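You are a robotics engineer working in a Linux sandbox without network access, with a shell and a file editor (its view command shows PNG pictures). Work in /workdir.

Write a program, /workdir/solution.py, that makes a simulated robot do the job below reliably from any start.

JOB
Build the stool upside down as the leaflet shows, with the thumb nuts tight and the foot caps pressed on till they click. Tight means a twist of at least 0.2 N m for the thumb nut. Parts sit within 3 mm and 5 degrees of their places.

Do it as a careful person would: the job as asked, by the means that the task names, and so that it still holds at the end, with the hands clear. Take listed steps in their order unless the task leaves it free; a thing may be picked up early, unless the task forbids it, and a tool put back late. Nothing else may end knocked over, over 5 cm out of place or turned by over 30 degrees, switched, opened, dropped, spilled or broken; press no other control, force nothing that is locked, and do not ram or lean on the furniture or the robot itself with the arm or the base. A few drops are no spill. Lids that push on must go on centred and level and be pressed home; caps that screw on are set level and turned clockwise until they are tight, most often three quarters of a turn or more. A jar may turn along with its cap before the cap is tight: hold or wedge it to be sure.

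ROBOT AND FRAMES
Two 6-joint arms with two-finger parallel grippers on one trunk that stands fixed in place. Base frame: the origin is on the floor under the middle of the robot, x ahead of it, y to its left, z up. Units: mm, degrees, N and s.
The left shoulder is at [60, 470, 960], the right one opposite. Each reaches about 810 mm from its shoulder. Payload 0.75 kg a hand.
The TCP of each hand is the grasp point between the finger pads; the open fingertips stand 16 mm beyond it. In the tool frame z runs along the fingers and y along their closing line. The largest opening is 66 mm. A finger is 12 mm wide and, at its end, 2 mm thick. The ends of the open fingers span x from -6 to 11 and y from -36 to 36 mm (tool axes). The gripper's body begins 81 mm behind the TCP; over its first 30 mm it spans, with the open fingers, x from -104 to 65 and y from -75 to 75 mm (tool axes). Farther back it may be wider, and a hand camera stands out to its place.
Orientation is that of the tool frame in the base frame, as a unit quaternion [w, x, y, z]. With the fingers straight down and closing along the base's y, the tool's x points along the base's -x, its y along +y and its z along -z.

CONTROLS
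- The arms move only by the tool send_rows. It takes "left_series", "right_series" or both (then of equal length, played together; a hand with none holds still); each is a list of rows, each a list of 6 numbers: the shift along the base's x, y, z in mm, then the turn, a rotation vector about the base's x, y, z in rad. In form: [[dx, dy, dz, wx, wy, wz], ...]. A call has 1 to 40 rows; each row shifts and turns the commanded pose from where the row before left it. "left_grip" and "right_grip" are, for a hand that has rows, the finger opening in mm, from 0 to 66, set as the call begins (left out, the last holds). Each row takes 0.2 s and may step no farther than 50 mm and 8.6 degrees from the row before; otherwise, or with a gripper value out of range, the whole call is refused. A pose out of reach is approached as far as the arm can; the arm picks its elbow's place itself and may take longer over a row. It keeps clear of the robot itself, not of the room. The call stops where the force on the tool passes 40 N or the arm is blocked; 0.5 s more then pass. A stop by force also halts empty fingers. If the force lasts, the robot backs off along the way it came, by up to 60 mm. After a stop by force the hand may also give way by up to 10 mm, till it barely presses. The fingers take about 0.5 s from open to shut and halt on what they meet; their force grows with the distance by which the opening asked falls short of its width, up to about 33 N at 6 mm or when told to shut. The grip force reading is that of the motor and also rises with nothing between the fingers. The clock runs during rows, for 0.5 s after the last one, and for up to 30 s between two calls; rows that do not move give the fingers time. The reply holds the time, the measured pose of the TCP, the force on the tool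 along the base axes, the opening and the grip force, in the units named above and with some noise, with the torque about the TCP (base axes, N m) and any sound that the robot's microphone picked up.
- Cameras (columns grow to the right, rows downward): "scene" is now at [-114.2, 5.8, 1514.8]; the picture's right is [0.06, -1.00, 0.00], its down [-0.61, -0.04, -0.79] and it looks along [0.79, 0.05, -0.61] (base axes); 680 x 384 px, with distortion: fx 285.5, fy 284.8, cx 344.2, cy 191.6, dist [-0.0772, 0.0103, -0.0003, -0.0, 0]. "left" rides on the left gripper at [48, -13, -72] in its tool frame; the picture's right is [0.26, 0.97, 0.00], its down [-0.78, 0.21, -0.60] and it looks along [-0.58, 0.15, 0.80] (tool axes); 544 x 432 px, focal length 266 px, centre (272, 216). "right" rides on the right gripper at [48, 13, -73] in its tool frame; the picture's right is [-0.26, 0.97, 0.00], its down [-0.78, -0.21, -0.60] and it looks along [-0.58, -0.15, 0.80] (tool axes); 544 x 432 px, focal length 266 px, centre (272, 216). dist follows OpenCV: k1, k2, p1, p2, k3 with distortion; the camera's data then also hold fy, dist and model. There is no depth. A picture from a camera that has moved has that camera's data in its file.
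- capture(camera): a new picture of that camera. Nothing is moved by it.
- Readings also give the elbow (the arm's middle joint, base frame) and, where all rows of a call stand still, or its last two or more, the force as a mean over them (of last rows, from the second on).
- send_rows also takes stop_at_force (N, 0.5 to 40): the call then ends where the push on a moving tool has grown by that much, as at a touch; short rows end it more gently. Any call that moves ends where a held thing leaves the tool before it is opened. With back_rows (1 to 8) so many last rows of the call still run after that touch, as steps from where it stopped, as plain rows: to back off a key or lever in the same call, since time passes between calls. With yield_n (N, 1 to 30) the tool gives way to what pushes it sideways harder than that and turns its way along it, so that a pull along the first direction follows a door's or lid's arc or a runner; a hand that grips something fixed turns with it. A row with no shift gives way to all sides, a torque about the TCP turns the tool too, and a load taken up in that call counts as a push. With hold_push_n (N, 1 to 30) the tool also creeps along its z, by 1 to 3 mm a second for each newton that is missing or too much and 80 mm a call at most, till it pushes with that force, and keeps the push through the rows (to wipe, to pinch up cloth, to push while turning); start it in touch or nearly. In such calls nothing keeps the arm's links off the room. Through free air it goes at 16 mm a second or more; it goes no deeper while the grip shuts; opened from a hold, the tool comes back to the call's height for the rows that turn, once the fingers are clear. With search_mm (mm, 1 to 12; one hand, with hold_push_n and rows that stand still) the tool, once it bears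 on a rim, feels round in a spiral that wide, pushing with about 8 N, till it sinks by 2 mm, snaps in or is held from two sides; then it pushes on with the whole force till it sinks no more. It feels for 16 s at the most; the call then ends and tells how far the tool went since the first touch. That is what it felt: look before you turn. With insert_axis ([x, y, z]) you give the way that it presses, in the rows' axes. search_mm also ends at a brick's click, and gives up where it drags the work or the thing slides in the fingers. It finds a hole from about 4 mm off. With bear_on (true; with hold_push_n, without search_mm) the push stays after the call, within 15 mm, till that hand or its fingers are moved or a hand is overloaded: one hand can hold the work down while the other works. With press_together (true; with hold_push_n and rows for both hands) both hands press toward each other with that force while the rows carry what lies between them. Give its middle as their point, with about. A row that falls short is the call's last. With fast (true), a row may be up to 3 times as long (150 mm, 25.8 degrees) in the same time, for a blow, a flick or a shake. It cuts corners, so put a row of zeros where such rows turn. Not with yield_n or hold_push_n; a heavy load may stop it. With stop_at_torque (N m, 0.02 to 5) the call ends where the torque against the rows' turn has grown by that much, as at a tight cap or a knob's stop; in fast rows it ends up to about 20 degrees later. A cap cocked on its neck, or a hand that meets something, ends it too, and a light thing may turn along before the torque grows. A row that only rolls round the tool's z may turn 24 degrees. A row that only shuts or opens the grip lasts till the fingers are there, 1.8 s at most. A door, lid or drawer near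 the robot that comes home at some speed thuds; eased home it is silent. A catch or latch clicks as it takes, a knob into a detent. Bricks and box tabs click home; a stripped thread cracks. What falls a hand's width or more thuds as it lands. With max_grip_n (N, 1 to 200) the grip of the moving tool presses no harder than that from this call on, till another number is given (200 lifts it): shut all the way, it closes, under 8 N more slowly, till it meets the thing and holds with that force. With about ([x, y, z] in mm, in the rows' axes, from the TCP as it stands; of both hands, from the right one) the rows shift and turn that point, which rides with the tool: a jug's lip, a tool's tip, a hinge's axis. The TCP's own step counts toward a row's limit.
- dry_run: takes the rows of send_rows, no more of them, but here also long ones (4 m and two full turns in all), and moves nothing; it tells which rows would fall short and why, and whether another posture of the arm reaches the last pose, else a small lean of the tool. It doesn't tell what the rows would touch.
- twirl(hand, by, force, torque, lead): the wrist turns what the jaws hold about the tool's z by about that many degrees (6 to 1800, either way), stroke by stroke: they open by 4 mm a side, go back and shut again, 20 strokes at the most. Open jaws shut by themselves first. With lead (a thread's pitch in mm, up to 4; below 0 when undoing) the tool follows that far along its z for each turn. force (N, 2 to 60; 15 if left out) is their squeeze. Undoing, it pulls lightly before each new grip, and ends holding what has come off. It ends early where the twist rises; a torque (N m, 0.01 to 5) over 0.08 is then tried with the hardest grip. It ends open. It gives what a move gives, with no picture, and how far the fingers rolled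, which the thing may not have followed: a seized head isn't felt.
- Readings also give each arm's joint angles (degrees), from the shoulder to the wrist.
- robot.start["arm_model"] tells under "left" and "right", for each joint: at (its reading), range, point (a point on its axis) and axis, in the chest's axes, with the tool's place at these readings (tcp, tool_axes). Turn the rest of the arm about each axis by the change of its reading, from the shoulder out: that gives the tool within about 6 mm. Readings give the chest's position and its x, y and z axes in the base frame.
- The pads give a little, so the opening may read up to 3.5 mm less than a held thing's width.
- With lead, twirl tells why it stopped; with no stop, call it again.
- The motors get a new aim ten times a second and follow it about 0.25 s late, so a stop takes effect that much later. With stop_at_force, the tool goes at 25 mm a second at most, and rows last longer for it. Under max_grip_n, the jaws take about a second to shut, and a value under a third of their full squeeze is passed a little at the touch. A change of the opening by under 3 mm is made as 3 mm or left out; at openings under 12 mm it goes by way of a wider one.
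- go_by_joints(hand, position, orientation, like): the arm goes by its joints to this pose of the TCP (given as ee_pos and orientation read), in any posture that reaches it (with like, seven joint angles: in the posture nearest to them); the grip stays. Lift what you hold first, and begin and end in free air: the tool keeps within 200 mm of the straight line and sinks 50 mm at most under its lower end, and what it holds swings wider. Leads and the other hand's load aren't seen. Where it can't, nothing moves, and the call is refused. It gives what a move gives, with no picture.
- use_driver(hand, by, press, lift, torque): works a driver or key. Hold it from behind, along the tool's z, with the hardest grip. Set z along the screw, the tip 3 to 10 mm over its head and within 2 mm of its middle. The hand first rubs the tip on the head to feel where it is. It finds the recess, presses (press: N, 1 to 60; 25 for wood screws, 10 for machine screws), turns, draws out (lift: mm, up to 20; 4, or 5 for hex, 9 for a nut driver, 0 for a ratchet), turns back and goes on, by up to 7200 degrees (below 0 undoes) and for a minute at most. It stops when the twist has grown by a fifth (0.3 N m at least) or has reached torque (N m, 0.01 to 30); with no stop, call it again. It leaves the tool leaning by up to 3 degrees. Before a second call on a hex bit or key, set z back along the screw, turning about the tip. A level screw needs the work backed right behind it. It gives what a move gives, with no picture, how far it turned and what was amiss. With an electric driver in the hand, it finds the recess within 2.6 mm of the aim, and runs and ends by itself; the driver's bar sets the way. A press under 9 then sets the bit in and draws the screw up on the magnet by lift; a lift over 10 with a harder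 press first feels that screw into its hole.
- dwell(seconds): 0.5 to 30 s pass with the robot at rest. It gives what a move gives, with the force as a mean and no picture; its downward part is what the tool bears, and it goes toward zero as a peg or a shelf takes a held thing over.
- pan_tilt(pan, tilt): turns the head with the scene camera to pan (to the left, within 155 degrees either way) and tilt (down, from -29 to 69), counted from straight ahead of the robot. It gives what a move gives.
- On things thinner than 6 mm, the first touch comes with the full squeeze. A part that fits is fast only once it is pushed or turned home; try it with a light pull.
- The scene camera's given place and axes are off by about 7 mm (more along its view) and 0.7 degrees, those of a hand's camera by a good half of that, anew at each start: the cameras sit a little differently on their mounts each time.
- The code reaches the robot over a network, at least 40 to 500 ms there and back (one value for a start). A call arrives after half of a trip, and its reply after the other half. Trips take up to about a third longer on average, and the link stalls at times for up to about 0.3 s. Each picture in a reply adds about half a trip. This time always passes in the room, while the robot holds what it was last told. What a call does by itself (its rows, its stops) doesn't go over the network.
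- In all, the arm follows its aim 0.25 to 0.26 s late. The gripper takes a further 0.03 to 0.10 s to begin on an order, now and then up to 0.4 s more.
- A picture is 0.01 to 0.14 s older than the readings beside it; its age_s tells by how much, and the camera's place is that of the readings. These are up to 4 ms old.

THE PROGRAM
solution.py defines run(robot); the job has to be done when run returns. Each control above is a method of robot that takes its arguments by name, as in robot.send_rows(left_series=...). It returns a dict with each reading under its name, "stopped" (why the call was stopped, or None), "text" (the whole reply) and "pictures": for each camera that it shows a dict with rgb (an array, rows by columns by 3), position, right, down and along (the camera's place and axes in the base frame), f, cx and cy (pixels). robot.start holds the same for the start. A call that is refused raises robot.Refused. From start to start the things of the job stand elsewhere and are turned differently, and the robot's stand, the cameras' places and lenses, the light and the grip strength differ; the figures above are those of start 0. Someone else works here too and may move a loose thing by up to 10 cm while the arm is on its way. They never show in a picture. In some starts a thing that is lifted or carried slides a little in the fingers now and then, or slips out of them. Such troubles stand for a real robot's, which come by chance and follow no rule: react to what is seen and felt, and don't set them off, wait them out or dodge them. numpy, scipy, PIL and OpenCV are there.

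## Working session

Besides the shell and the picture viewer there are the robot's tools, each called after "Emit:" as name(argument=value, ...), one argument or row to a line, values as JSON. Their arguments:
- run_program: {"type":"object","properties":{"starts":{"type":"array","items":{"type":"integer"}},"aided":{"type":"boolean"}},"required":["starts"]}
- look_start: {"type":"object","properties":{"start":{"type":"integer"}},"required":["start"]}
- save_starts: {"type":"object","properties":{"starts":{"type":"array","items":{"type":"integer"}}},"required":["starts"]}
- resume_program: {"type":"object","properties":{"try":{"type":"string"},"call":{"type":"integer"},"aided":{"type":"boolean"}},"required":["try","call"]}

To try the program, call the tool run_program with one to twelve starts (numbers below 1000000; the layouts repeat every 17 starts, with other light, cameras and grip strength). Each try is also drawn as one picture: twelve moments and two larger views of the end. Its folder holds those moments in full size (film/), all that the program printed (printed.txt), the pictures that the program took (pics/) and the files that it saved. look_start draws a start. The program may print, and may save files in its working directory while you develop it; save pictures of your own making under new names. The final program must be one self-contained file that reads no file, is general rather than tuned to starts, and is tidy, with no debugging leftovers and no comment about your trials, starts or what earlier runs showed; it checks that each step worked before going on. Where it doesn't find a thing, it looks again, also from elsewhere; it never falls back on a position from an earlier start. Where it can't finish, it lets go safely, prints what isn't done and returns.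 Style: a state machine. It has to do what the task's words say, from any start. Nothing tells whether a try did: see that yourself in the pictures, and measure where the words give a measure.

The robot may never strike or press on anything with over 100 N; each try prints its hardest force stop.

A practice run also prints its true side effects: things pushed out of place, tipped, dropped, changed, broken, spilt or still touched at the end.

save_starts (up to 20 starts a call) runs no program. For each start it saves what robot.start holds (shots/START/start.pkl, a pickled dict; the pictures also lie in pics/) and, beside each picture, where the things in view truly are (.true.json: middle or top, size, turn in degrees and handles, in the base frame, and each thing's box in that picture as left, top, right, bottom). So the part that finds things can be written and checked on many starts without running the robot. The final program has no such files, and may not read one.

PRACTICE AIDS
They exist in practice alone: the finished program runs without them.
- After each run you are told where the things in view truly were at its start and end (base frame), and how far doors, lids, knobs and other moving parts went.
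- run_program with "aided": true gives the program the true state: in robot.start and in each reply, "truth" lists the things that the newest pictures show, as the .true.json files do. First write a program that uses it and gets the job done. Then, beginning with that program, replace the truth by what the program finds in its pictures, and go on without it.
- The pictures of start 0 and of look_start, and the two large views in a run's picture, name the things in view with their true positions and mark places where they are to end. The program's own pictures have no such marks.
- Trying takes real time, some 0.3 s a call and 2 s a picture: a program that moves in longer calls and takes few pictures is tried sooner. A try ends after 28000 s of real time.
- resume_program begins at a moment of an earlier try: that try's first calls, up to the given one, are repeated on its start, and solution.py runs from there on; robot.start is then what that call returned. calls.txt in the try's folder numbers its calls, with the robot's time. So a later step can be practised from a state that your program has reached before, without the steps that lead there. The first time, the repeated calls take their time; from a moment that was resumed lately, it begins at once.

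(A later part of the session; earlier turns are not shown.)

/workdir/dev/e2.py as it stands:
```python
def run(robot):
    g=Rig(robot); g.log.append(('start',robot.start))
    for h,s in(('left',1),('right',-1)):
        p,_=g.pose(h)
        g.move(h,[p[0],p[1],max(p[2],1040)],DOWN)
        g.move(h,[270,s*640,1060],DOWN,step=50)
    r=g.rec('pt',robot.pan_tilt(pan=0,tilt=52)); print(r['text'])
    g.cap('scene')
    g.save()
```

Emit:
run_program(
  starts=[0,1,2,3,4,5,6,7,8],
  aided=true,
)

```text
start 0: the program ran to its end; ended at 10 s after 6 calls; force stops 0; side effects: none; picture: runs/004_start0/film.png
truly, at the start (base frame, mm): stool seat middle [608.0, 68.0, 761.0], turned 87.0 degrees; tie strap middle [506.0, 343.0, 756.0], turned -67.0 degrees; tie strap middle [556.0, 364.0, 756.0], turned -67.0 degrees; gold stool leg middle [711.0, 535.0, 829.0], turned -58.0 degrees; washer middle [478.0, -139.0, 759.0], turned -97.0 degrees; gold stool leg middle [774.0, 348.0, 829.0], turned -116.0 degrees; washer middle [471.0, -189.0, 759.0], turned -97.0 degrees; gold stool leg middle [702.0, -210.0, 829.0], turned -89.0 degrees; washer middle [465.0, -238.0, 759.0], turned -97.0 degrees; gold stool leg middle [556.0, -425.0, 829.0], turned 10.0 degrees; thumb nut middle [405.0, -149.0, 748.0], turned 111.0 degrees; foot cap middle [557.0, 497.0, 752.0], turned -13.0 degrees; thumb nut middle [710.0, -331.0, 748.0], turned -57.0 degrees; foot cap middle [407.0, 220.0, 752.0], turned 173.0 degrees; thumb nut middle [394.0, -389.0, 748.0], turned 20.0 degrees; foot cap middle [367.0, 323.0, 752.0], turned 59.0 degrees
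truly, at the end (base frame, mm): stool seat middle [608.0, 68.0, 761.0], turned 87.0 degrees; tie strap middle [506.0, 343.0, 756.0], turned -67.0 degrees; tie strap middle [556.0, 364.0, 756.0], turned -67.0 degrees; gold stool leg middle [711.0, 535.0, 829.0], turned -58.0 degrees; gold stool leg middle [774.0, 348.0, 829.0], turned -116.0 degrees; gold stool leg middle [702.0, -210.0, 829.0], turned -89.0 degrees; gold stool leg middle [556.0, -425.0, 829.0], turned 10.0 degrees; washer middle [459.0, -288.0, 759.0], turned -97.0 degrees; thumb nut middle [405.0, -149.0, 748.0], turned 111.0 degrees; foot cap middle [557.0, 497.0, 752.0], turned -13.0 degrees; thumb nut middle [710.0, -331.0, 748.0], turned -57.0 degrees; foot cap middle [407.0, 220.0, 752.0], turned 173.0 degrees; thumb nut middle [394.0, -389.0, 748.0], turned 20.0 degrees; foot cap middle [367.0, 323.0, 752.0], turned 59.0 degrees; thumb nut middle [406.0, 36.0, 748.0], turned 44.0 degrees; foot cap middle [405.0, 170.0, 752.0], turned 129.0 degrees
move left t 0.9 err [ 0.8 -0.8 -5.2] [0.34 0.69 0.  ] F [-1.4, 0.6, -1.4] None [] q [32.8, 2.4, 0.0, 91.9, 0.2, 86.4, 32.7] 0.49
move left t 3.4 err [ 1.2 -2.8  4.8] [-0.8  -0.46 -0.11] F [-1.9, -0.4, -2.8] None [] q [-39.0, -16.8, 0.0, 106.8, 0.9, 90.3, -39.2] 0.86
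move right t 4.4 err [ 1.   1.6 -1.4] [-0.46  0.34  0.11] F [1.5, 3.7, 3.2] None [] q [61.2, 22.6, 0.0, 59.4, 0.1, 98.5, 61.1] 0.36
move right t 7.6 err [-3.9  2.4  5.6] [1.83 0.23 0.23] F [-1.8, 1.9, -2.7] None [] q [-40.0, -16.8, 0.0, 106.6, 1.3, 91.5, -40.2] 1.01
time: 9.1
left_ee_pos: [270.9, 639.5, 1065.7]
left_orientation: [0.004, -0.001, 1.0, -0.008]
left_wrist_force: [-1.6, -1.6, -0.6]
left_wrist_torque: [0.01, 0.01, 0.01]
left_gripper_width: 66.0
left_gripper_force: 0.1
left_joint angles: [-39.5, -16.6, 0.0, 106.5, 1.0, 90.4, -39.5]
left_elbow: [37.9, 451.9, 1264.1]
right_ee_pos: [266.2, -639.7, 1065.5]
right_orientation: [-0.002, 0.001, 1.0, 0.016]
right_wrist_force: [-2.2, 2.3, -1.7]
right_wrist_torque: [0.03, 0.05, -0.01]
right_gripper_width: 66.0
right_gripper_force: 0.0
right_joint angles: [-40.4, -16.5, 0.0, 106.4, 1.3, 91.5, -40.4]
right_elbow: [37.9, -452.1, 1265.2]
chest position: [-0.0, -0.1, 959.9]
chest axes: [[1.0, 0.0, 0.0], [0.0, 1.0, 0.0], [0.0, 0.0, 1.0]]
head pan, tilt: [0.1, 52.0]
cap scene 0.8

start 1: the program ran to its end; ended at 9 s after 6 calls; force stops 0; side effects: none; picture: runs/004_start1/film.png
truly, at the start (base frame, mm): stool seat middle [430.0, 100.0, 761.0], turned -92.0 degrees; tie strap middle [401.0, 426.0, 756.0], turned -95.0 degrees; tie strap middle [454.0, 421.0, 756.0], turned -95.0 degrees; gold stool leg middle [566.0, 465.0, 829.0], turned 180.0 degrees; washer middle [392.0, -147.0, 759.0], turned -88.0 degrees; gold stool leg middle [553.0, 346.0, 829.0], turned -173.0 degrees; washer middle [393.0, -197.0, 759.0], turned -88.0 degrees; gold stool leg middle [597.0, -149.0, 829.0], turned 164.0 degrees; washer middle [395.0, -247.0, 759.0], turned -88.0 degrees; gold stool leg middle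 [570.0, -346.0, 829.0], turned -119.0 degrees; washer middle [396.0, -297.0, 759.0], turned -88.0 degrees; thumb nut middle [465.0, -172.0, 748.0], turned 127.0 degrees; foot cap middle [284.0, 501.0, 752.0], turned 104.0 degrees; thumb nut middle [275.0, -314.0, 748.0], turned -163.0 degrees; foot cap middle [513.0, 571.0, 752.0], turned -122.0 degrees; thumb nut middle [273.0, -149.0, 748.0], turned 141.0 degrees
truly, at the end (base frame, mm): stool seat middle [430.0, 100.0, 761.0], turned -92.0 degrees; tie strap middle [401.0, 426.0, 756.0], turned -95.0 degrees; tie strap middle [454.0, 421.0, 756.0], turned -95.0 degrees; gold stool leg middle [566.0, 465.0, 829.0], turned 180.0 degrees; gold stool leg middle [553.0, 346.0, 829.0], turned -173.0 degrees; gold stool leg middle [597.0, -149.0, 829.0], turned 164.0 degrees; gold stool leg middle [570.0, -346.0, 829.0], turned -119.0 degrees; thumb nut middle [465.0, -172.0, 748.0], turned 127.0 degrees; foot cap middle [284.0, 501.0, 752.0], turned 104.0 degrees; thumb nut middle [275.0, -314.0, 748.0], turned -163.0 degrees; foot cap middle [513.0, 571.0, 752.0], turned -122.0 degrees; thumb nut middle [273.0, -149.0, 748.0], turned 141.0 degrees; foot cap middle [314.0, 564.0, 752.0], turned 40.0 degrees; thumb nut middle [548.0, -247.0, 748.0], turned 76.0 degrees; foot cap middle [631.0, 152.0, 752.0], turned -81.0 degrees; strap rest middle [427.0, 424.0, 747.0], turned -95.0 degrees
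move left t 0.8 err [-0.3  0.6 -7. ] [0.46 0.92 0.  ] F [-0.4, 0.2, -2.5] None [] q [21.8, -5.6, 0.0, 101.6, -0.1, 85.0, 21.7] 0.41
move left t 2.8 err [-0.6 -3.1  1. ] [-0.46 -0.34 -0.11] F [-1.9, -1.3, -2.9] None [] q [-39.0, -17.2, 0.0, 107.8, 0.6, 89.5, -39.2] 0.9
move right t 4.1 err [0.1 0.8 1. ] [ 0.57 -0.34  0.11] F [-2.1, -1.9, 0.1] None [] q [64.8, 49.9, 0.0, 13.7, 0.0, 115.7, 64.7] 0.59
move right t 7.9 err [-1.5  4.7  5. ] [1.83 0.   0.23] F [-1.4, 0.7, -1.4] None [] q [-39.4, -16.9, 0.0, 106.8, 1.4, 91.2, -39.7] 1.66
time: 9.1
left_ee_pos: [269.3, 638.6, 1062.3]
left_orientation: [0.003, -0.001, 1.0, -0.004]
left_wrist_force: [-1.9, -1.5, -1.4]
left_wrist_torque: [0.07, -0.06, 0.02]
left_gripper_width: 66.0
left_gripper_force: 0.1
left_joint angles: [-39.4, -17.0, 0.0, 107.4, 0.6, 89.6, -39.3]
left_elbow: [36.2, 449.7, 1263.9]
right_ee_pos: [268.4, -637.3, 1065.0]
right_orientation: [0.001, -0.001, 1.0, 0.016]
right_wrist_force: [-1.6, 1.7, -1.9]
right_wrist_torque: [0.02, 0.02, -0.03]
right_gripper_width: 66.0
right_gripper_force: 0.1
right_joint angles: [-39.8, -16.7, 0.0, 106.6, 1.4, 91.2, -39.9]
right_elbow: [38.1, -451.0, 1264.1]
chest position: [0.1, -0.1, 960.0]
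chest axes: [[1.0, 0.0, 0.0], [0.0, 1.0, 0.0], [0.0, 0.0, 1.0]]
head pan, tilt: [0.0, 52.0]
cap scene 0.75

start 2: the program ran to its end; ended at 8 s after 6 calls; force stops 0; side effects: none; picture: runs/004_start2/film.png
truly, at the start (base frame, mm): stool seat middle [550.0, 50.0, 761.0], turned -90.0 degrees; tie strap middle [450.0, 360.0, 756.0], turned -94.0 degrees; tie strap middle [503.0, 357.0, 756.0], turned -94.0 degrees; gold stool leg middle [616.0, 389.0, 829.0], turned -12.0 degrees; washer middle [465.0, -163.0, 759.0], turned -76.0 degrees; gold stool leg middle [858.0, 381.0, 829.0], turned -16.0 degrees; washer middle [477.0, -212.0, 759.0], turned -76.0 degrees; gold stool leg middle [699.0, -192.0, 829.0], turned -38.0 degrees; washer middle [489.0, -260.0, 759.0], turned -76.0 degrees; gold stool leg middle [697.0, -372.0, 829.0], turned -175.0 degrees; washer middle [501.0, -309.0, 759.0], turned -76.0 degrees; thumb nut middle [388.0, -309.0, 748.0], turned 63.0 degrees; foot cap middle [473.0, 543.0, 752.0], turned -18.0 degrees; thumb nut middle [402.0, -408.0, 748.0], turned -42.0 degrees; foot cap middle [390.0, 283.0, 752.0], turned -146.0 degrees; thumb nut middle [511.0, -366.0, 748.0], turned 1.0 degrees
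truly, at the end (base frame, mm): stool seat middle [550.0, 50.0, 761.0], turned -90.0 degrees; tie strap middle [450.0, 360.0, 756.0], turned -94.0 degrees; tie strap middle [503.0, 357.0, 756.0], turned -94.0 degrees; gold stool leg middle [616.0, 389.0, 829.0], turned -12.0 degrees; washer middle [465.0, -163.0, 759.0], turned -76.0 degrees; gold stool leg middle [858.0, 381.0, 829.0], turned -16.0 degrees; washer middle [477.0, -212.0, 759.0], turned -76.0 degrees; gold stool leg middle [699.0, -192.0, 829.0], turned -38.0 degrees; washer middle [489.0, -260.0, 759.0], turned -76.0 degrees; gold stool leg middle [697.0, -372.0, 829.0], turned -175.0 degrees; washer middle [501.0, -309.0, 759.0], turned -76.0 degrees; thumb nut middle [388.0, -309.0, 748.0], turned 63.0 degrees; foot cap middle [473.0, 543.0, 752.0], turned -18.0 degrees; thumb nut middle [402.0, -408.0, 748.0], turned -42.0 degrees; foot cap middle [390.0, 283.0, 752.0], turned -146.0 degrees; thumb nut middle [511.0, -366.0, 748.0], turned 1.0 degrees
move left t 0.8 err [-0.2 -0.3 -9.9] [ 0.57  0.8  -0.23] F [-1.0, 0.7, -1.8] None [] q [34.0, 8.1, 0.0, 85.5, -0.1, 87.5, 33.7] 0.43
move left t 3.2 err [-1.3 -3.4  3.7] [-0.57 -0.69 -0.23] F [-2.5, -1.8, -2.6] None [] q [-39.2, -17.5, 0.0, 107.6, 0.8, 89.7, -39.5] 1.16
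move right t 4.2 err [-0.2  0.4  0. ] [ 0.11 -0.34  0.11] F [-2.0, -4.4, -2.5] None [] q [54.6, 29.7, 0.0, 50.9, -0.1, 99.1, 54.5] 0.43
move right t 7.1 err [-1.5  3.5  7.3] [ 1.49 -0.34  0.23] F [-2.3, 1.3, -2.0] None [] q [-39.6, -17.0, 0.0, 106.5, 1.4, 91.3, -39.9] 1.17
time: 8.3
left_ee_pos: [268.8, 638.7, 1064.2]
left_orientation: [0.007, 0.0, 1.0, -0.005]
left_wrist_force: [-1.5, -2.5, -1.4]
left_wrist_torque: [0.05, -0.05, 0.0]
left_gripper_width: 66.0
left_gripper_force: 0.0
left_joint angles: [-39.7, -17.3, 0.0, 107.3, 0.9, 89.8, -39.7]
left_elbow: [34.9, 449.2, 1264.1]
right_ee_pos: [268.2, -638.5, 1067.4]
right_orientation: [0.003, -0.001, 1.0, 0.013]
right_wrist_force: [-2.7, 1.0, -1.8]
right_wrist_torque: [-0.06, -0.04, -0.06]
right_gripper_width: 66.0
right_gripper_force: 0.1
right_joint angles: [-40.0, -16.8, 0.0, 106.2, 1.4, 91.3, -40.1]
right_elbow: [36.8, -450.9, 1263.8]
chest position: [-0.2, 0.2, 960.0]
chest axes: [[1.0, 0.0, 0.0], [0.0, 1.0, 0.0], [0.0, 0.0, 1.0]]
head pan, tilt: [0.0, 52.1]
cap scene 0.78

start 3: the program ran to its end; ended at 9 s after 6 calls; force stops 0; side effects: none; picture: runs/004_start3/film.png
truly, at the start (base frame, mm): stool seat middle [430.0, 37.0, 761.0], turned -87.0 degrees; tie strap middle [382.0, 334.0, 756.0], turned -89.0 degrees; tie strap middle [436.0, 335.0, 756.0], turned -89.0 degrees; gold stool leg middle [522.0, 309.0, 829.0], turned 175.0 degrees; washer middle [390.0, -175.0, 759.0], turned -90.0 degrees; gold stool leg middle [681.0, 507.0, 829.0], turned -47.0 degrees; washer middle [390.0, -225.0, 759.0], turned -90.0 degrees; gold stool leg middle [641.0, -288.0, 829.0], turned -15.0 degrees; washer middle [390.0, -275.0, 759.0], turned -90.0 degrees; gold stool leg middle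 [490.0, -311.0, 829.0], turned 36.0 degrees; washer middle [390.0, -325.0, 759.0], turned -90.0 degrees; thumb nut middle [440.0, -426.0, 748.0], turned 72.0 degrees; foot cap middle [349.0, 544.0, 752.0], turned -31.0 degrees; thumb nut middle [451.0, -176.0, 748.0], turned -174.0 degrees; foot cap middle [460.0, 475.0, 752.0], turned 128.0 degrees; thumb nut middle [354.0, -388.0, 748.0], turned 109.0 degrees
truly, at the end (base frame, mm): stool seat middle [430.0, 37.0, 761.0], turned -87.0 degrees; tie strap middle [382.0, 334.0, 756.0], turned -89.0 degrees; tie strap middle [436.0, 335.0, 756.0], turned -89.0 degrees; gold stool leg middle [522.0, 309.0, 829.0], turned 175.0 degrees; washer middle [390.0, -175.0, 759.0], turned -90.0 degrees; gold stool leg middle [681.0, 507.0, 829.0], turned -47.0 degrees; washer middle [390.0, -225.0, 759.0], turned -90.0 degrees; gold stool leg middle [641.0, -288.0, 829.0], turned -15.0 degrees; washer middle [390.0, -275.0, 759.0], turned -90.0 degrees; gold stool leg middle [490.0, -311.0, 829.0], turned 36.0 degrees; washer middle [390.0, -325.0, 759.0], turned -90.0 degrees; thumb nut middle [440.0, -426.0, 748.0], turned 72.0 degrees; foot cap middle [349.0, 544.0, 752.0], turned -31.0 degrees; thumb nut middle [451.0, -176.0, 748.0], turned -174.0 degrees; foot cap middle [460.0, 475.0, 752.0], turned 128.0 degrees; thumb nut middle [354.0, -388.0, 748.0], turned 109.0 degrees
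move left t 0.8 err [  0.    0.  -10.3] [ 0.34  1.03 -0.11] F [0.1, 0.3, -1.8] None [] q [19.7, 7.6, 0.0, 86.2, 0.0, 87.3, 19.6] 0.44
move left t 2.8 err [ 1.3 -0.6  1.7] [-1.15  0.   -0.23] F [-0.7, 0.1, -2.5] None [] q [-39.3, -16.2, 0.0, 106.8, 0.9, 90.2, -39.6] 1.01
move right t 4.1 err [1.9 1.7 2. ] [ 0.    0.11 -0.11] F [-2.2, -2.3, 0.3] None [] q [56.7, 49.3, 0.0, 14.9, 0.1, 116.0, 56.8] 0.69
move right t 7.6 err [ 0.6  4.4 11.5] [1.38 0.   0.23] F [-2.2, 2.0, -2.6] None [] q [-39.0, -16.6, 0.0, 105.4, 1.1, 92.2, -39.2] 1.88
time: 8.9
left_ee_pos: [270.8, 641.2, 1063.6]
left_orientation: [0.002, 0.0, 1.0, -0.01]
left_wrist_force: [-0.6, -0.9, -1.2]
left_wrist_torque: [0.07, -0.07, 0.02]
left_gripper_width: 66.1
left_gripper_force: 0.0
left_joint angles: [-39.8, -16.2, 0.0, 106.5, 0.9, 90.3, -39.8]
left_elbow: [40.1, 452.6, 1264.9]
right_ee_pos: [270.2, -637.7, 1071.6]
right_orientation: [0.0, 0.0, 1.0, 0.013]
right_wrist_force: [-1.7, 1.5, -1.8]
right_wrist_torque: [-0.01, -0.02, -0.02]
right_gripper_width: 66.1
right_gripper_force: 0.1
right_joint angles: [-39.5, -16.4, 0.0, 105.2, 1.1, 92.2, -39.5]
right_elbow: [39.1, -452.0, 1265.0]
chest position: [0.3, 0.1, 960.2]
chest axes: [[1.0, 0.0, 0.0], [0.0, 1.0, 0.0], [0.0, 0.0, 1.0]]
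head pan, tilt: [0.0, 52.0]
cap scene 0.84

start 4: the program ran to its end; ended at 11 s after 6 calls; force stops 0; side effects: none; picture: runs/004_start4/film.png
truly, at the start (base frame, mm): stool seat middle [499.0, -70.0, 761.0], turned -86.0 degrees; tie strap middle [344.0, 206.0, 756.0], turned -88.0 degrees; tie strap middle [398.0, 208.0, 756.0], turned -88.0 degrees; gold stool leg middle [592.0, 317.0, 829.0], turned -176.0 degrees; washer middle [460.0, -279.0, 759.0], turned -101.0 degrees; gold stool leg middle [577.0, 174.0, 829.0], turned 36.0 degrees; washer middle [450.0, -328.0, 759.0], turned -101.0 degrees; gold stool leg middle [734.0, -553.0, 829.0], turned 158.0 degrees; washer middle [440.0, -377.0, 759.0], turned -101.0 degrees; gold stool leg middle [708.0, -386.0, 829.0], turned -113.0 degrees; washer middle [430.0, -426.0, 759.0], turned -101.0 degrees; thumb nut middle [334.0, -571.0, 748.0], turned -130.0 degrees; foot cap middle [645.0, 420.0, 752.0], turned -130.0 degrees; thumb nut middle [331.0, -286.0, 748.0], turned -111.0 degrees; foot cap middle [728.0, 298.0, 752.0], turned 155.0 degrees; thumb nut middle [611.0, -471.0, 748.0], turned -152.0 degrees
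truly, at the end (base frame, mm): stool seat middle [499.0, -70.0, 761.0], turned -86.0 degrees; tie strap middle [344.0, 206.0, 756.0], turned -88.0 degrees; tie strap middle [398.0, 208.0, 756.0], turned -88.0 degrees; gold stool leg middle [592.0, 317.0, 829.0], turned -176.0 degrees; washer middle [460.0, -279.0, 759.0], turned -101.0 degrees; gold stool leg middle [577.0, 174.0, 829.0], turned 36.0 degrees; washer middle [450.0, -328.0, 759.0], turned -101.0 degrees; gold stool leg middle [734.0, -553.0, 829.0], turned 158.0 degrees; washer middle [440.0, -377.0, 759.0], turned -101.0 degrees; gold stool leg middle [708.0, -386.0, 829.0], turned -113.0 degrees; washer middle [430.0, -426.0, 759.0], turned -101.0 degrees; thumb nut middle [334.0, -571.0, 748.0], turned -130.0 degrees; foot cap middle [645.0, 420.0, 752.0], turned -130.0 degrees; thumb nut middle [331.0, -286.0, 748.0], turned -111.0 degrees; foot cap middle [728.0, 298.0, 752.0], turned 155.0 degrees; thumb nut middle [611.0, -471.0, 748.0], turned -152.0 degrees
move left t 1.1 err [  1.2  -1.2 -10.7] [ 0.69  1.15 -0.11] F [-1.2, 0.3, -1.5] None [] q [34.6, 16.4, 0.0, 73.9, 0.1, 91.0, 34.4] 0.57
move left t 3.9 err [ 0.1 -1.5  4.9] [-0.8  -0.34 -0.23] F [-1.9, -0.8, -2.3] None [] q [-39.4, -16.8, 0.0, 106.8, 0.9, 90.3, -39.6] 1.08
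move right t 5.0 err [ 0.6  0.6 -1.9] [-0.46  0.34  0.  ] F [1.3, 3.0, 2.5] None [] q [51.6, 15.2, 0.0, 71.5, -0.1, 93.9, 51.6] 0.48
move right t 8.2 err [-2.1  3.9  4.8] [1.6  0.23 0.23] F [-2.4, 1.7, -1.4] None [] q [-39.5, -16.8, 0.0, 106.8, 1.1, 91.2, -39.7] 1.78
time: 9.8
left_ee_pos: [269.6, 640.8, 1065.6]
left_orientation: [0.004, 0.0, 1.0, -0.008]
left_wrist_force: [-1.1, -1.6, 0.0]
left_wrist_torque: [0.03, -0.04, 0.0]
left_gripper_width: 66.1
left_gripper_force: 0.1
left_joint angles: [-39.9, -16.7, 0.0, 106.5, 1.0, 90.4, -39.9]
left_elbow: [38.1, 450.8, 1263.9]
right_ee_pos: [267.6, -638.6, 1065.3]
right_orientation: [-0.001, 0.0, 1.0, 0.013]
right_wrist_force: [-1.7, 2.5, -1.7]
right_wrist_torque: [0.09, 0.08, 0.02]
right_gripper_width: 66.1
right_gripper_force: 0.0
right_joint angles: [-39.9, -16.6, 0.0, 106.6, 1.1, 91.2, -40.0]
right_elbow: [37.9, -452.2, 1264.1]
chest position: [-0.0, 0.1, 960.0]
chest axes: [[1.0, 0.0, 0.0], [0.0, 1.0, 0.0], [0.0, 0.0, 1.0]]
head pan, tilt: [0.0, 51.9]
cap scene 0.88

start 5: the program ran to its end; ended at 9 s after 6 calls; force stops 0; side effects: none; picture: runs/004_start5/film.png
truly, at the start (base frame, mm): stool seat middle [450.0, 100.0, 761.0], turned -90.0 degrees; tie strap middle [401.0, 431.0, 756.0], turned -79.0 degrees; tie strap middle [453.0, 442.0, 756.0], turned -79.0 degrees; gold stool leg middle [574.0, 531.0, 829.0], turned -111.0 degrees; washer middle [323.0, -159.0, 759.0], turned -84.0 degrees; gold stool leg middle [564.0, 378.0, 829.0], turned -163.0 degrees; washer middle [329.0, -209.0, 759.0], turned -84.0 degrees; gold stool leg middle [528.0, -135.0, 829.0], turned -93.0 degrees; washer middle [335.0, -259.0, 759.0], turned -84.0 degrees; gold stool leg middle [749.0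, -244.0, 829.0], turned -86.0 degrees; washer middle [340.0, -308.0, 759.0], turned -84.0 degrees; thumb nut middle [265.0, 37.0, 748.0], turned -70.0 degrees; foot cap middle [336.0, 305.0, 752.0], turned -85.0 degrees; thumb nut middle [269.0, -225.0, 748.0], turned 72.0 degrees; foot cap middle [424.0, 281.0, 752.0], turned 54.0 degrees; thumb nut middle [484.0, -297.0, 748.0], turned 64.0 degrees
truly, at the end (base frame, mm): stool seat middle [450.0, 100.0, 761.0], turned -90.0 degrees; tie strap middle [401.0, 431.0, 756.0], turned -79.0 degrees; tie strap middle [453.0, 442.0, 756.0], turned -79.0 degrees; gold stool leg middle [574.0, 531.0, 829.0], turned -111.0 degrees; washer middle [323.0, -159.0, 759.0], turned -84.0 degrees; gold stool leg middle [564.0, 378.0, 829.0], turned -163.0 degrees; washer middle [329.0, -209.0, 759.0], turned -84.0 degrees; gold stool leg middle [528.0, -135.0, 829.0], turned -93.0 degrees; washer middle [335.0, -259.0, 759.0], turned -84.0 degrees; gold stool leg middle [749.0, -244.0, 829.0], turned -86.0 degrees; washer middle [340.0, -308.0, 759.0], turned -84.0 degrees; thumb nut middle [265.0, 37.0, 748.0], turned -70.0 degrees; foot cap middle [336.0, 305.0, 752.0], turned -85.0 degrees; thumb nut middle [269.0, -225.0, 748.0], turned 72.0 degrees; foot cap middle [424.0, 281.0, 752.0], turned 54.0 degrees; thumb nut middle [484.0, -297.0, 748.0], turned 64.0 degrees
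move left t 1.0 err [  0.8   0.6 -13.2] [ 0.92  1.26 -0.11] F [-0.6, 0.3, -2.2] None [] q [30.4, 4.6, 0.0, 90.7, -0.1, 86.3, 30.3] 0.54
move left t 3.2 err [-2.9 -5.8  2.5] [-0.8  -0.46 -0.23] F [-2.6, -1.9, -1.8] None [] q [-39.1, -17.8, 0.0, 108.1, 0.9, 89.9, -39.3] 0.99
move right t 4.0 err [-1.3 -1.4  5. ] [ 0.34 -0.34  0.11] F [-3.3, -5.9, -2.5] None [] q [55.9, 37.0, 0.0, 37.2, 0.0, 105.2, 55.8] 0.42
move right t 7.2 err [0.  4.8 9.8] [ 1.38 -0.34  0.11] F [-2.3, 1.8, -2.5] None [] q [-39.3, -17.0, 0.0, 106.0, 1.4, 91.6, -39.3] 1.48
time: 8.4
left_ee_pos: [267.4, 636.6, 1063.9]
left_orientation: [0.006, 0.0, 1.0, -0.007]
left_wrist_force: [-0.8, -1.5, -1.4]
left_wrist_torque: [0.05, -0.05, 0.02]
left_gripper_width: 66.1
left_gripper_force: 0.0
left_joint angles: [-39.5, -17.7, 0.0, 107.7, 1.0, 90.0, -39.6]
left_elbow: [34.0, 448.0, 1264.2]
right_ee_pos: [269.5, -637.6, 1070.1]
right_orientation: [0.004, 0.001, 1.0, 0.013]
right_wrist_force: [-0.8, 1.2, -2.4]
right_wrist_torque: [-0.1, -0.05, -0.04]
right_gripper_width: 66.1
right_gripper_force: 0.0
right_joint angles: [-39.7, -16.8, 0.0, 105.7, 1.4, 91.7, -39.6]
right_elbow: [37.1, -451.0, 1264.1]
chest position: [-0.1, -0.1, 959.8]
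chest axes: [[1.0, 0.0, 0.0], [0.0, 1.0, 0.0], [0.0, 0.0, 1.0]]
head pan, tilt: [0.0, 52.0]
cap scene 0.66

start 6: the program ran to its end; ended at 9 s after 6 calls; force stops 0; side effects: none; picture: runs/004_start6/film.png
truly, at the start (base frame, mm): stool seat middle [422.0, 26.0, 761.0], turned -2.0 degrees; tie strap middle [378.0, 300.0, 756.0], turned -90.0 degrees; tie strap middle [432.0, 300.0, 756.0], turned -90.0 degrees; gold stool leg middle [682.0, 374.0, 829.0], turned 10.0 degrees; washer middle [390.0, -225.0, 759.0], turned -90.0 degrees; gold stool leg middle [529.0, 456.0, 829.0], turned 28.0 degrees; washer middle [390.0, -275.0, 759.0], turned -90.0 degrees; gold stool leg middle [485.0, -358.0, 829.0], turned -169.0 degrees; washer middle [390.0, -325.0, 759.0], turned -90.0 degrees; gold stool leg middle [778.0, -385.0, 829.0], turned 0.0 degrees; washer middle [390.0, -375.0, 759.0], turned -90.0 degrees; thumb nut middle [545.0, -456.0, 748.0], turned -95.0 degrees; foot cap middle [536.0, 281.0, 752.0], turned 76.0 degrees; thumb nut middle [302.0, -201.0, 748.0], turned 131.0 degrees; foot cap middle [330.0, 219.0, 752.0], turned 53.0 degrees; thumb nut middle [388.0, -519.0, 748.0], turned -105.0 degrees
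truly, at the end (base frame, mm): stool seat middle [422.0, 26.0, 761.0], turned -2.0 degrees; tie strap middle [378.0, 300.0, 756.0], turned -90.0 degrees; tie strap middle [432.0, 300.0, 756.0], turned -90.0 degrees; gold stool leg middle [682.0, 374.0, 829.0], turned 10.0 degrees; washer middle [390.0, -225.0, 759.0], turned -90.0 degrees; gold stool leg middle [529.0, 456.0, 829.0], turned 28.0 degrees; washer middle [390.0, -275.0, 759.0], turned -90.0 degrees; gold stool leg middle [485.0, -358.0, 829.0], turned -169.0 degrees; washer middle [390.0, -325.0, 759.0], turned -90.0 degrees; gold stool leg middle [778.0, -385.0, 829.0], turned 0.0 degrees; washer middle [390.0, -375.0, 759.0], turned -90.0 degrees; thumb nut middle [545.0, -456.0, 748.0], turned -95.0 degrees; foot cap middle [536.0, 281.0, 752.0], turned 76.0 degrees; thumb nut middle [302.0, -201.0, 748.0], turned 131.0 degrees; foot cap middle [330.0, 219.0, 752.0], turned 53.0 degrees; thumb nut middle [388.0, -519.0, 748.0], turned -105.0 degrees
move left t 0.8 err [ 0.5 -1.6 -0.6] [ 0.11  0.11 -0.11] F [1.0, -1.5, 1.2] None [] q [59.7, 8.9, 0.0, 76.7, 0.1, 94.6, 59.6] 0.35
move left t 3.6 err [-4.1 -5.3  7.6] [-1.49  0.11 -0.11] F [-2.8, -1.7, -0.5] None [] q [-39.4, -17.3, 0.0, 106.7, 1.1, 91.7, -39.6] 1.1
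move right t 4.6 err [  0.    1.1 -11. ] [-0.8   0.69  0.23] F [-1.6, -1.5, -0.4] None [] q [53.2, 23.1, 0.0, 63.8, 0.1, 94.2, 53.0] 0.41
move right t 7.4 err [-1.7  4.1  3.1] [ 1.49 -0.11  0.23] F [-2.4, 1.2, -1.8] None [] q [-39.5, -17.0, 0.0, 107.2, 1.2, 90.7, -39.7] 1.15
time: 8.6
left_ee_pos: [266.4, 637.4, 1068.3]
left_orientation: [0.0, 0.0, 1.0, -0.012]
left_wrist_force: [-1.2, -1.5, -0.4]
left_wrist_torque: [-0.02, 0.05, -0.01]
left_gripper_width: 65.9
left_gripper_force: 0.0
left_joint angles: [-39.9, -17.1, 0.0, 106.4, 1.0, 91.6, -39.9]
left_elbow: [35.9, 450.2, 1264.1]
right_ee_pos: [267.8, -638.7, 1063.9]
right_orientation: [0.002, 0.0, 1.0, 0.013]
right_wrist_force: [-1.6, 2.6, -1.6]
right_wrist_torque: [0.0, 0.0, -0.04]
right_gripper_width: 65.9
right_gripper_force: 0.0
right_joint angles: [-40.0, -16.8, 0.0, 106.9, 1.2, 90.7, -40.1]
right_elbow: [36.9, -451.1, 1264.1]
chest position: [0.2, -0.0, 960.0]
chest axes: [[1.0, 0.0, 0.0], [0.0, 1.0, 0.0], [0.0, 0.0, 1.0]]
head pan, tilt: [-0.1, 52.1]
cap scene 0.94

start 7: the program ran to its end; ended at 10 s after 6 calls; force stops 0; side effects: none; picture: runs/004_start7/film.png
truly, at the start (base frame, mm): stool seat middle [461.0, 42.0, 761.0], turned -90.0 degrees; tie strap middle [382.0, 339.0, 756.0], turned -101.0 degrees; tie strap middle [435.0, 329.0, 756.0], turned -101.0 degrees; gold stool leg middle [595.0, 309.0, 829.0], turned -16.0 degrees; washer middle [409.0, -175.0, 759.0], turned -101.0 degrees; gold stool leg middle [686.0, 480.0, 829.0], turned 23.0 degrees; washer middle [400.0, -224.0, 759.0], turned -101.0 degrees; gold stool leg middle [692.0, -245.0, 829.0], turned -40.0 degrees; washer middle [391.0, -273.0, 759.0], turned -101.0 degrees; gold stool leg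 middle [514.0, -251.0, 829.0], turned 28.0 degrees; washer middle [381.0, -322.0, 759.0], turned -101.0 degrees; thumb nut middle [297.0, -295.0, 748.0], turned 44.0 degrees; foot cap middle [277.0, 97.0, 752.0], turned 86.0 degrees; thumb nut middle [271.0, 4.0, 748.0], turned 173.0 degrees; foot cap middle [511.0, 479.0, 752.0], turned 156.0 degrees; thumb nut middle [297.0, -152.0, 748.0], turned -165.0 degrees
truly, at the end (base frame, mm): stool seat middle [461.0, 42.0, 761.0], turned -90.0 degrees; tie strap middle [382.0, 339.0, 756.0], turned -101.0 degrees; tie strap middle [435.0, 329.0, 756.0], turned -101.0 degrees; gold stool leg middle [595.0, 309.0, 829.0], turned -16.0 degrees; washer middle [409.0, -175.0, 759.0], turned -101.0 degrees; gold stool leg middle [686.0, 480.0, 829.0], turned 23.0 degrees; washer middle [400.0, -224.0, 759.0], turned -101.0 degrees; gold stool leg middle [692.0, -245.0, 829.0], turned -40.0 degrees; washer middle [391.0, -273.0, 759.0], turned -101.0 degrees; gold stool leg middle [514.0, -251.0, 829.0], turned 28.0 degrees; washer middle [381.0, -322.0, 759.0], turned -101.0 degrees; thumb nut middle [297.0, -295.0, 748.0], turned 44.0 degrees; foot cap middle [277.0, 97.0, 752.0], turned 86.0 degrees; thumb nut middle [271.0, 4.0, 748.0], turned 173.0 degrees; foot cap middle [511.0, 479.0, 752.0], turned 156.0 degrees; thumb nut middle [297.0, -152.0, 748.0], turned -165.0 degrees
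move left t 0.9 err [ 1.  -0.6 -2.5] [0.34 0.23 0.  ] F [2.3, -2.2, 1.3] None [] q [51.3, 13.6, 0.0, 73.8, -0.1, 93.0, 51.2] 0.52
move left t 3.9 err [-2.2 -2.2  3.6] [-1.15 -0.23 -0.11] F [-1.7, -1.2, -1.5] None [] q [-39.7, -17.0, 0.0, 107.2, 1.0, 90.4, -39.8] 2.0
move right t 4.8 err [ 0.3  0.8 -4.6] [-0.46  0.46  0.11] F [2.8, 2.8, 1.8] None [] q [53.1, 22.9, 0.0, 63.0, 0.1, 94.7, 53.0] 0.52
move right t 7.8 err [-1.5 -1.   8.1] [ 1.26 -0.34  0.11] F [-1.2, 1.4, -2.8] None [] q [-40.2, -16.5, 0.0, 105.9, 1.2, 91.2, -40.4] 1.6
time: 9.1
left_ee_pos: [268.3, 640.4, 1064.4]
left_orientation: [0.003, 0.0, 1.0, -0.01]
left_wrist_force: [-0.4, -0.6, -1.1]
left_wrist_torque: [-0.02, 0.06, 0.0]
left_gripper_width: 66.0
left_gripper_force: 0.0
left_joint angles: [-40.1, -16.7, 0.0, 106.8, 1.1, 90.3, -40.1]
left_elbow: [38.0, 451.1, 1263.8]
right_ee_pos: [268.5, -643.0, 1068.3]
right_orientation: [0.003, 0.0, 1.0, 0.011]
right_wrist_force: [-1.9, 3.1, -2.0]
right_wrist_torque: [-0.03, -0.07, 0.0]
right_gripper_width: 66.0
right_gripper_force: 0.0
right_joint angles: [-40.6, -16.2, 0.0, 105.7, 1.2, 91.2, -40.6]
right_elbow: [40.0, -453.0, 1265.0]
chest position: [0.0, -0.0, 960.0]
chest axes: [[1.0, 0.0, 0.0], [0.0, 1.0, 0.0], [0.0, 0.0, 1.0]]
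head pan, tilt: [-0.1, 52.0]
cap scene 1.01

start 8: the program ran to its end; ended at 9 s after 6 calls; force stops 0; side effects: none; picture: runs/004_start8/film.png
truly, at the start (base frame, mm): stool seat middle [485.0, -12.0, 761.0], turned -86.0 degrees; tie strap middle [367.0, 276.0, 756.0], turned -87.0 degrees; tie strap middle [420.0, 278.0, 756.0], turned -87.0 degrees; gold stool leg middle [530.0, 357.0, 829.0], turned -35.0 degrees; washer middle [387.0, -234.0, 759.0], turned -112.0 degrees; gold stool leg middle [755.0, 331.0, 829.0], turned 42.0 degrees; washer middle [368.0, -281.0, 759.0], turned -112.0 degrees; gold stool leg middle [645.0, -370.0, 829.0], turned -91.0 degrees; washer middle [349.0, -327.0, 759.0], turned -112.0 degrees; gold stool leg middle [482.0, -434.0, 829.0], turned -85.0 degrees; washer middle [331.0, -373.0, 759.0], turned -112.0 degrees; thumb nut middle [272.0, -464.0, 748.0], turned -68.0 degrees; foot cap middle [402.0, 427.0, 752.0], turned 74.0 degrees; thumb nut middle [500.0, -285.0, 748.0], turned 10.0 degrees; foot cap middle [293.0, 192.0, 752.0], turned 124.0 degrees; thumb nut middle [268.0, -164.0, 748.0], turned -78.0 degrees
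truly, at the end (base frame, mm): stool seat middle [485.0, -12.0, 761.0], turned -86.0 degrees; tie strap middle [367.0, 276.0, 756.0], turned -87.0 degrees; tie strap middle [420.0, 278.0, 756.0], turned -87.0 degrees; gold stool leg middle [530.0, 357.0, 829.0], turned -35.0 degrees; washer middle [387.0, -234.0, 759.0], turned -112.0 degrees; gold stool leg middle [755.0, 331.0, 829.0], turned 42.0 degrees; washer middle [368.0, -281.0, 759.0], turned -112.0 degrees; gold stool leg middle [645.0, -370.0, 829.0], turned -91.0 degrees; washer middle [349.0, -327.0, 759.0], turned -112.0 degrees; gold stool leg middle [482.0, -434.0, 829.0], turned -85.0 degrees; washer middle [331.0, -373.0, 759.0], turned -112.0 degrees; thumb nut middle [272.0, -464.0, 748.0], turned -68.0 degrees; foot cap middle [402.0, 427.0, 752.0], turned 74.0 degrees; thumb nut middle [500.0, -285.0, 748.0], turned 10.0 degrees; foot cap middle [293.0, 192.0, 752.0], turned 124.0 degrees; thumb nut middle [268.0, -164.0, 748.0], turned -78.0 degrees
move left t 0.8 err [-0.1 -0.1 -6.2] [0.57 0.46 0.  ] F [-1.0, 1.4, -0.9] None [] q [51.1, 13.0, 0.0, 78.0, 0.0, 89.8, 51.1] 0.53
move left t 3.8 err [-0.9 -6.1  4.2] [-1.15  0.   -0.23] F [-2.3, -0.7, -1.3] None [] q [-38.9, -17.2, 0.0, 107.2, 0.9, 90.8, -39.1] 1.46
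move right t 4.7 err [ 0.1 -0.1 -3.9] [-0.34  0.46  0.11] F [1.2, 0.4, 0.0] None [] q [41.6, 11.6, 0.0, 79.6, 0.1, 89.4, 41.5] 0.55
move right t 7.4 err [-1.4  3.5  4.4] [ 0.92 -0.46  0.23] F [-1.9, 1.4, -1.6] None [] q [-39.3, -17.3, 0.0, 107.3, 1.0, 90.2, -39.6] 1.33
time: 8.7
left_ee_pos: [269.0, 636.3, 1065.4]
left_orientation: [0.002, 0.0, 1.0, -0.011]
left_wrist_force: [-1.0, -0.8, -1.3]
left_wrist_torque: [0.03, 0.01, 0.01]
left_gripper_width: 66.0
left_gripper_force: 0.1
left_joint angles: [-39.3, -17.0, 0.0, 106.9, 1.0, 90.8, -39.3]
left_elbow: [35.9, 450.8, 1264.1]
right_ee_pos: [268.5, -639.1, 1064.6]
right_orientation: [0.004, 0.0, 1.0, 0.008]
right_wrist_force: [-1.8, 2.1, -1.9]
right_wrist_torque: [-0.11, -0.04, 0.0]
right_gripper_width: 66.0
right_gripper_force: 0.0
right_joint angles: [-39.8, -17.1, 0.0, 107.1, 1.0, 90.2, -39.8]
right_elbow: [36.0, -450.0, 1264.1]
chest position: [-0.1, -0.2, 960.1]
chest axes: [[1.0, 0.0, 0.0], [0.0, 1.0, 0.0], [0.0, 0.0, 1.0]]
head pan, tilt: [0.1, 51.9]
cap scene 0.81
```

```bash
cd /workdir; cat >> dev/base.py <<'EOF'
import builtins
def print(*a):
    with open('dbg.txt','a') as f: builtins.print(*a,file=f)
EOF
cat dev/base.py dev/e2.py > solution.py
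```

```text
(no output)
```

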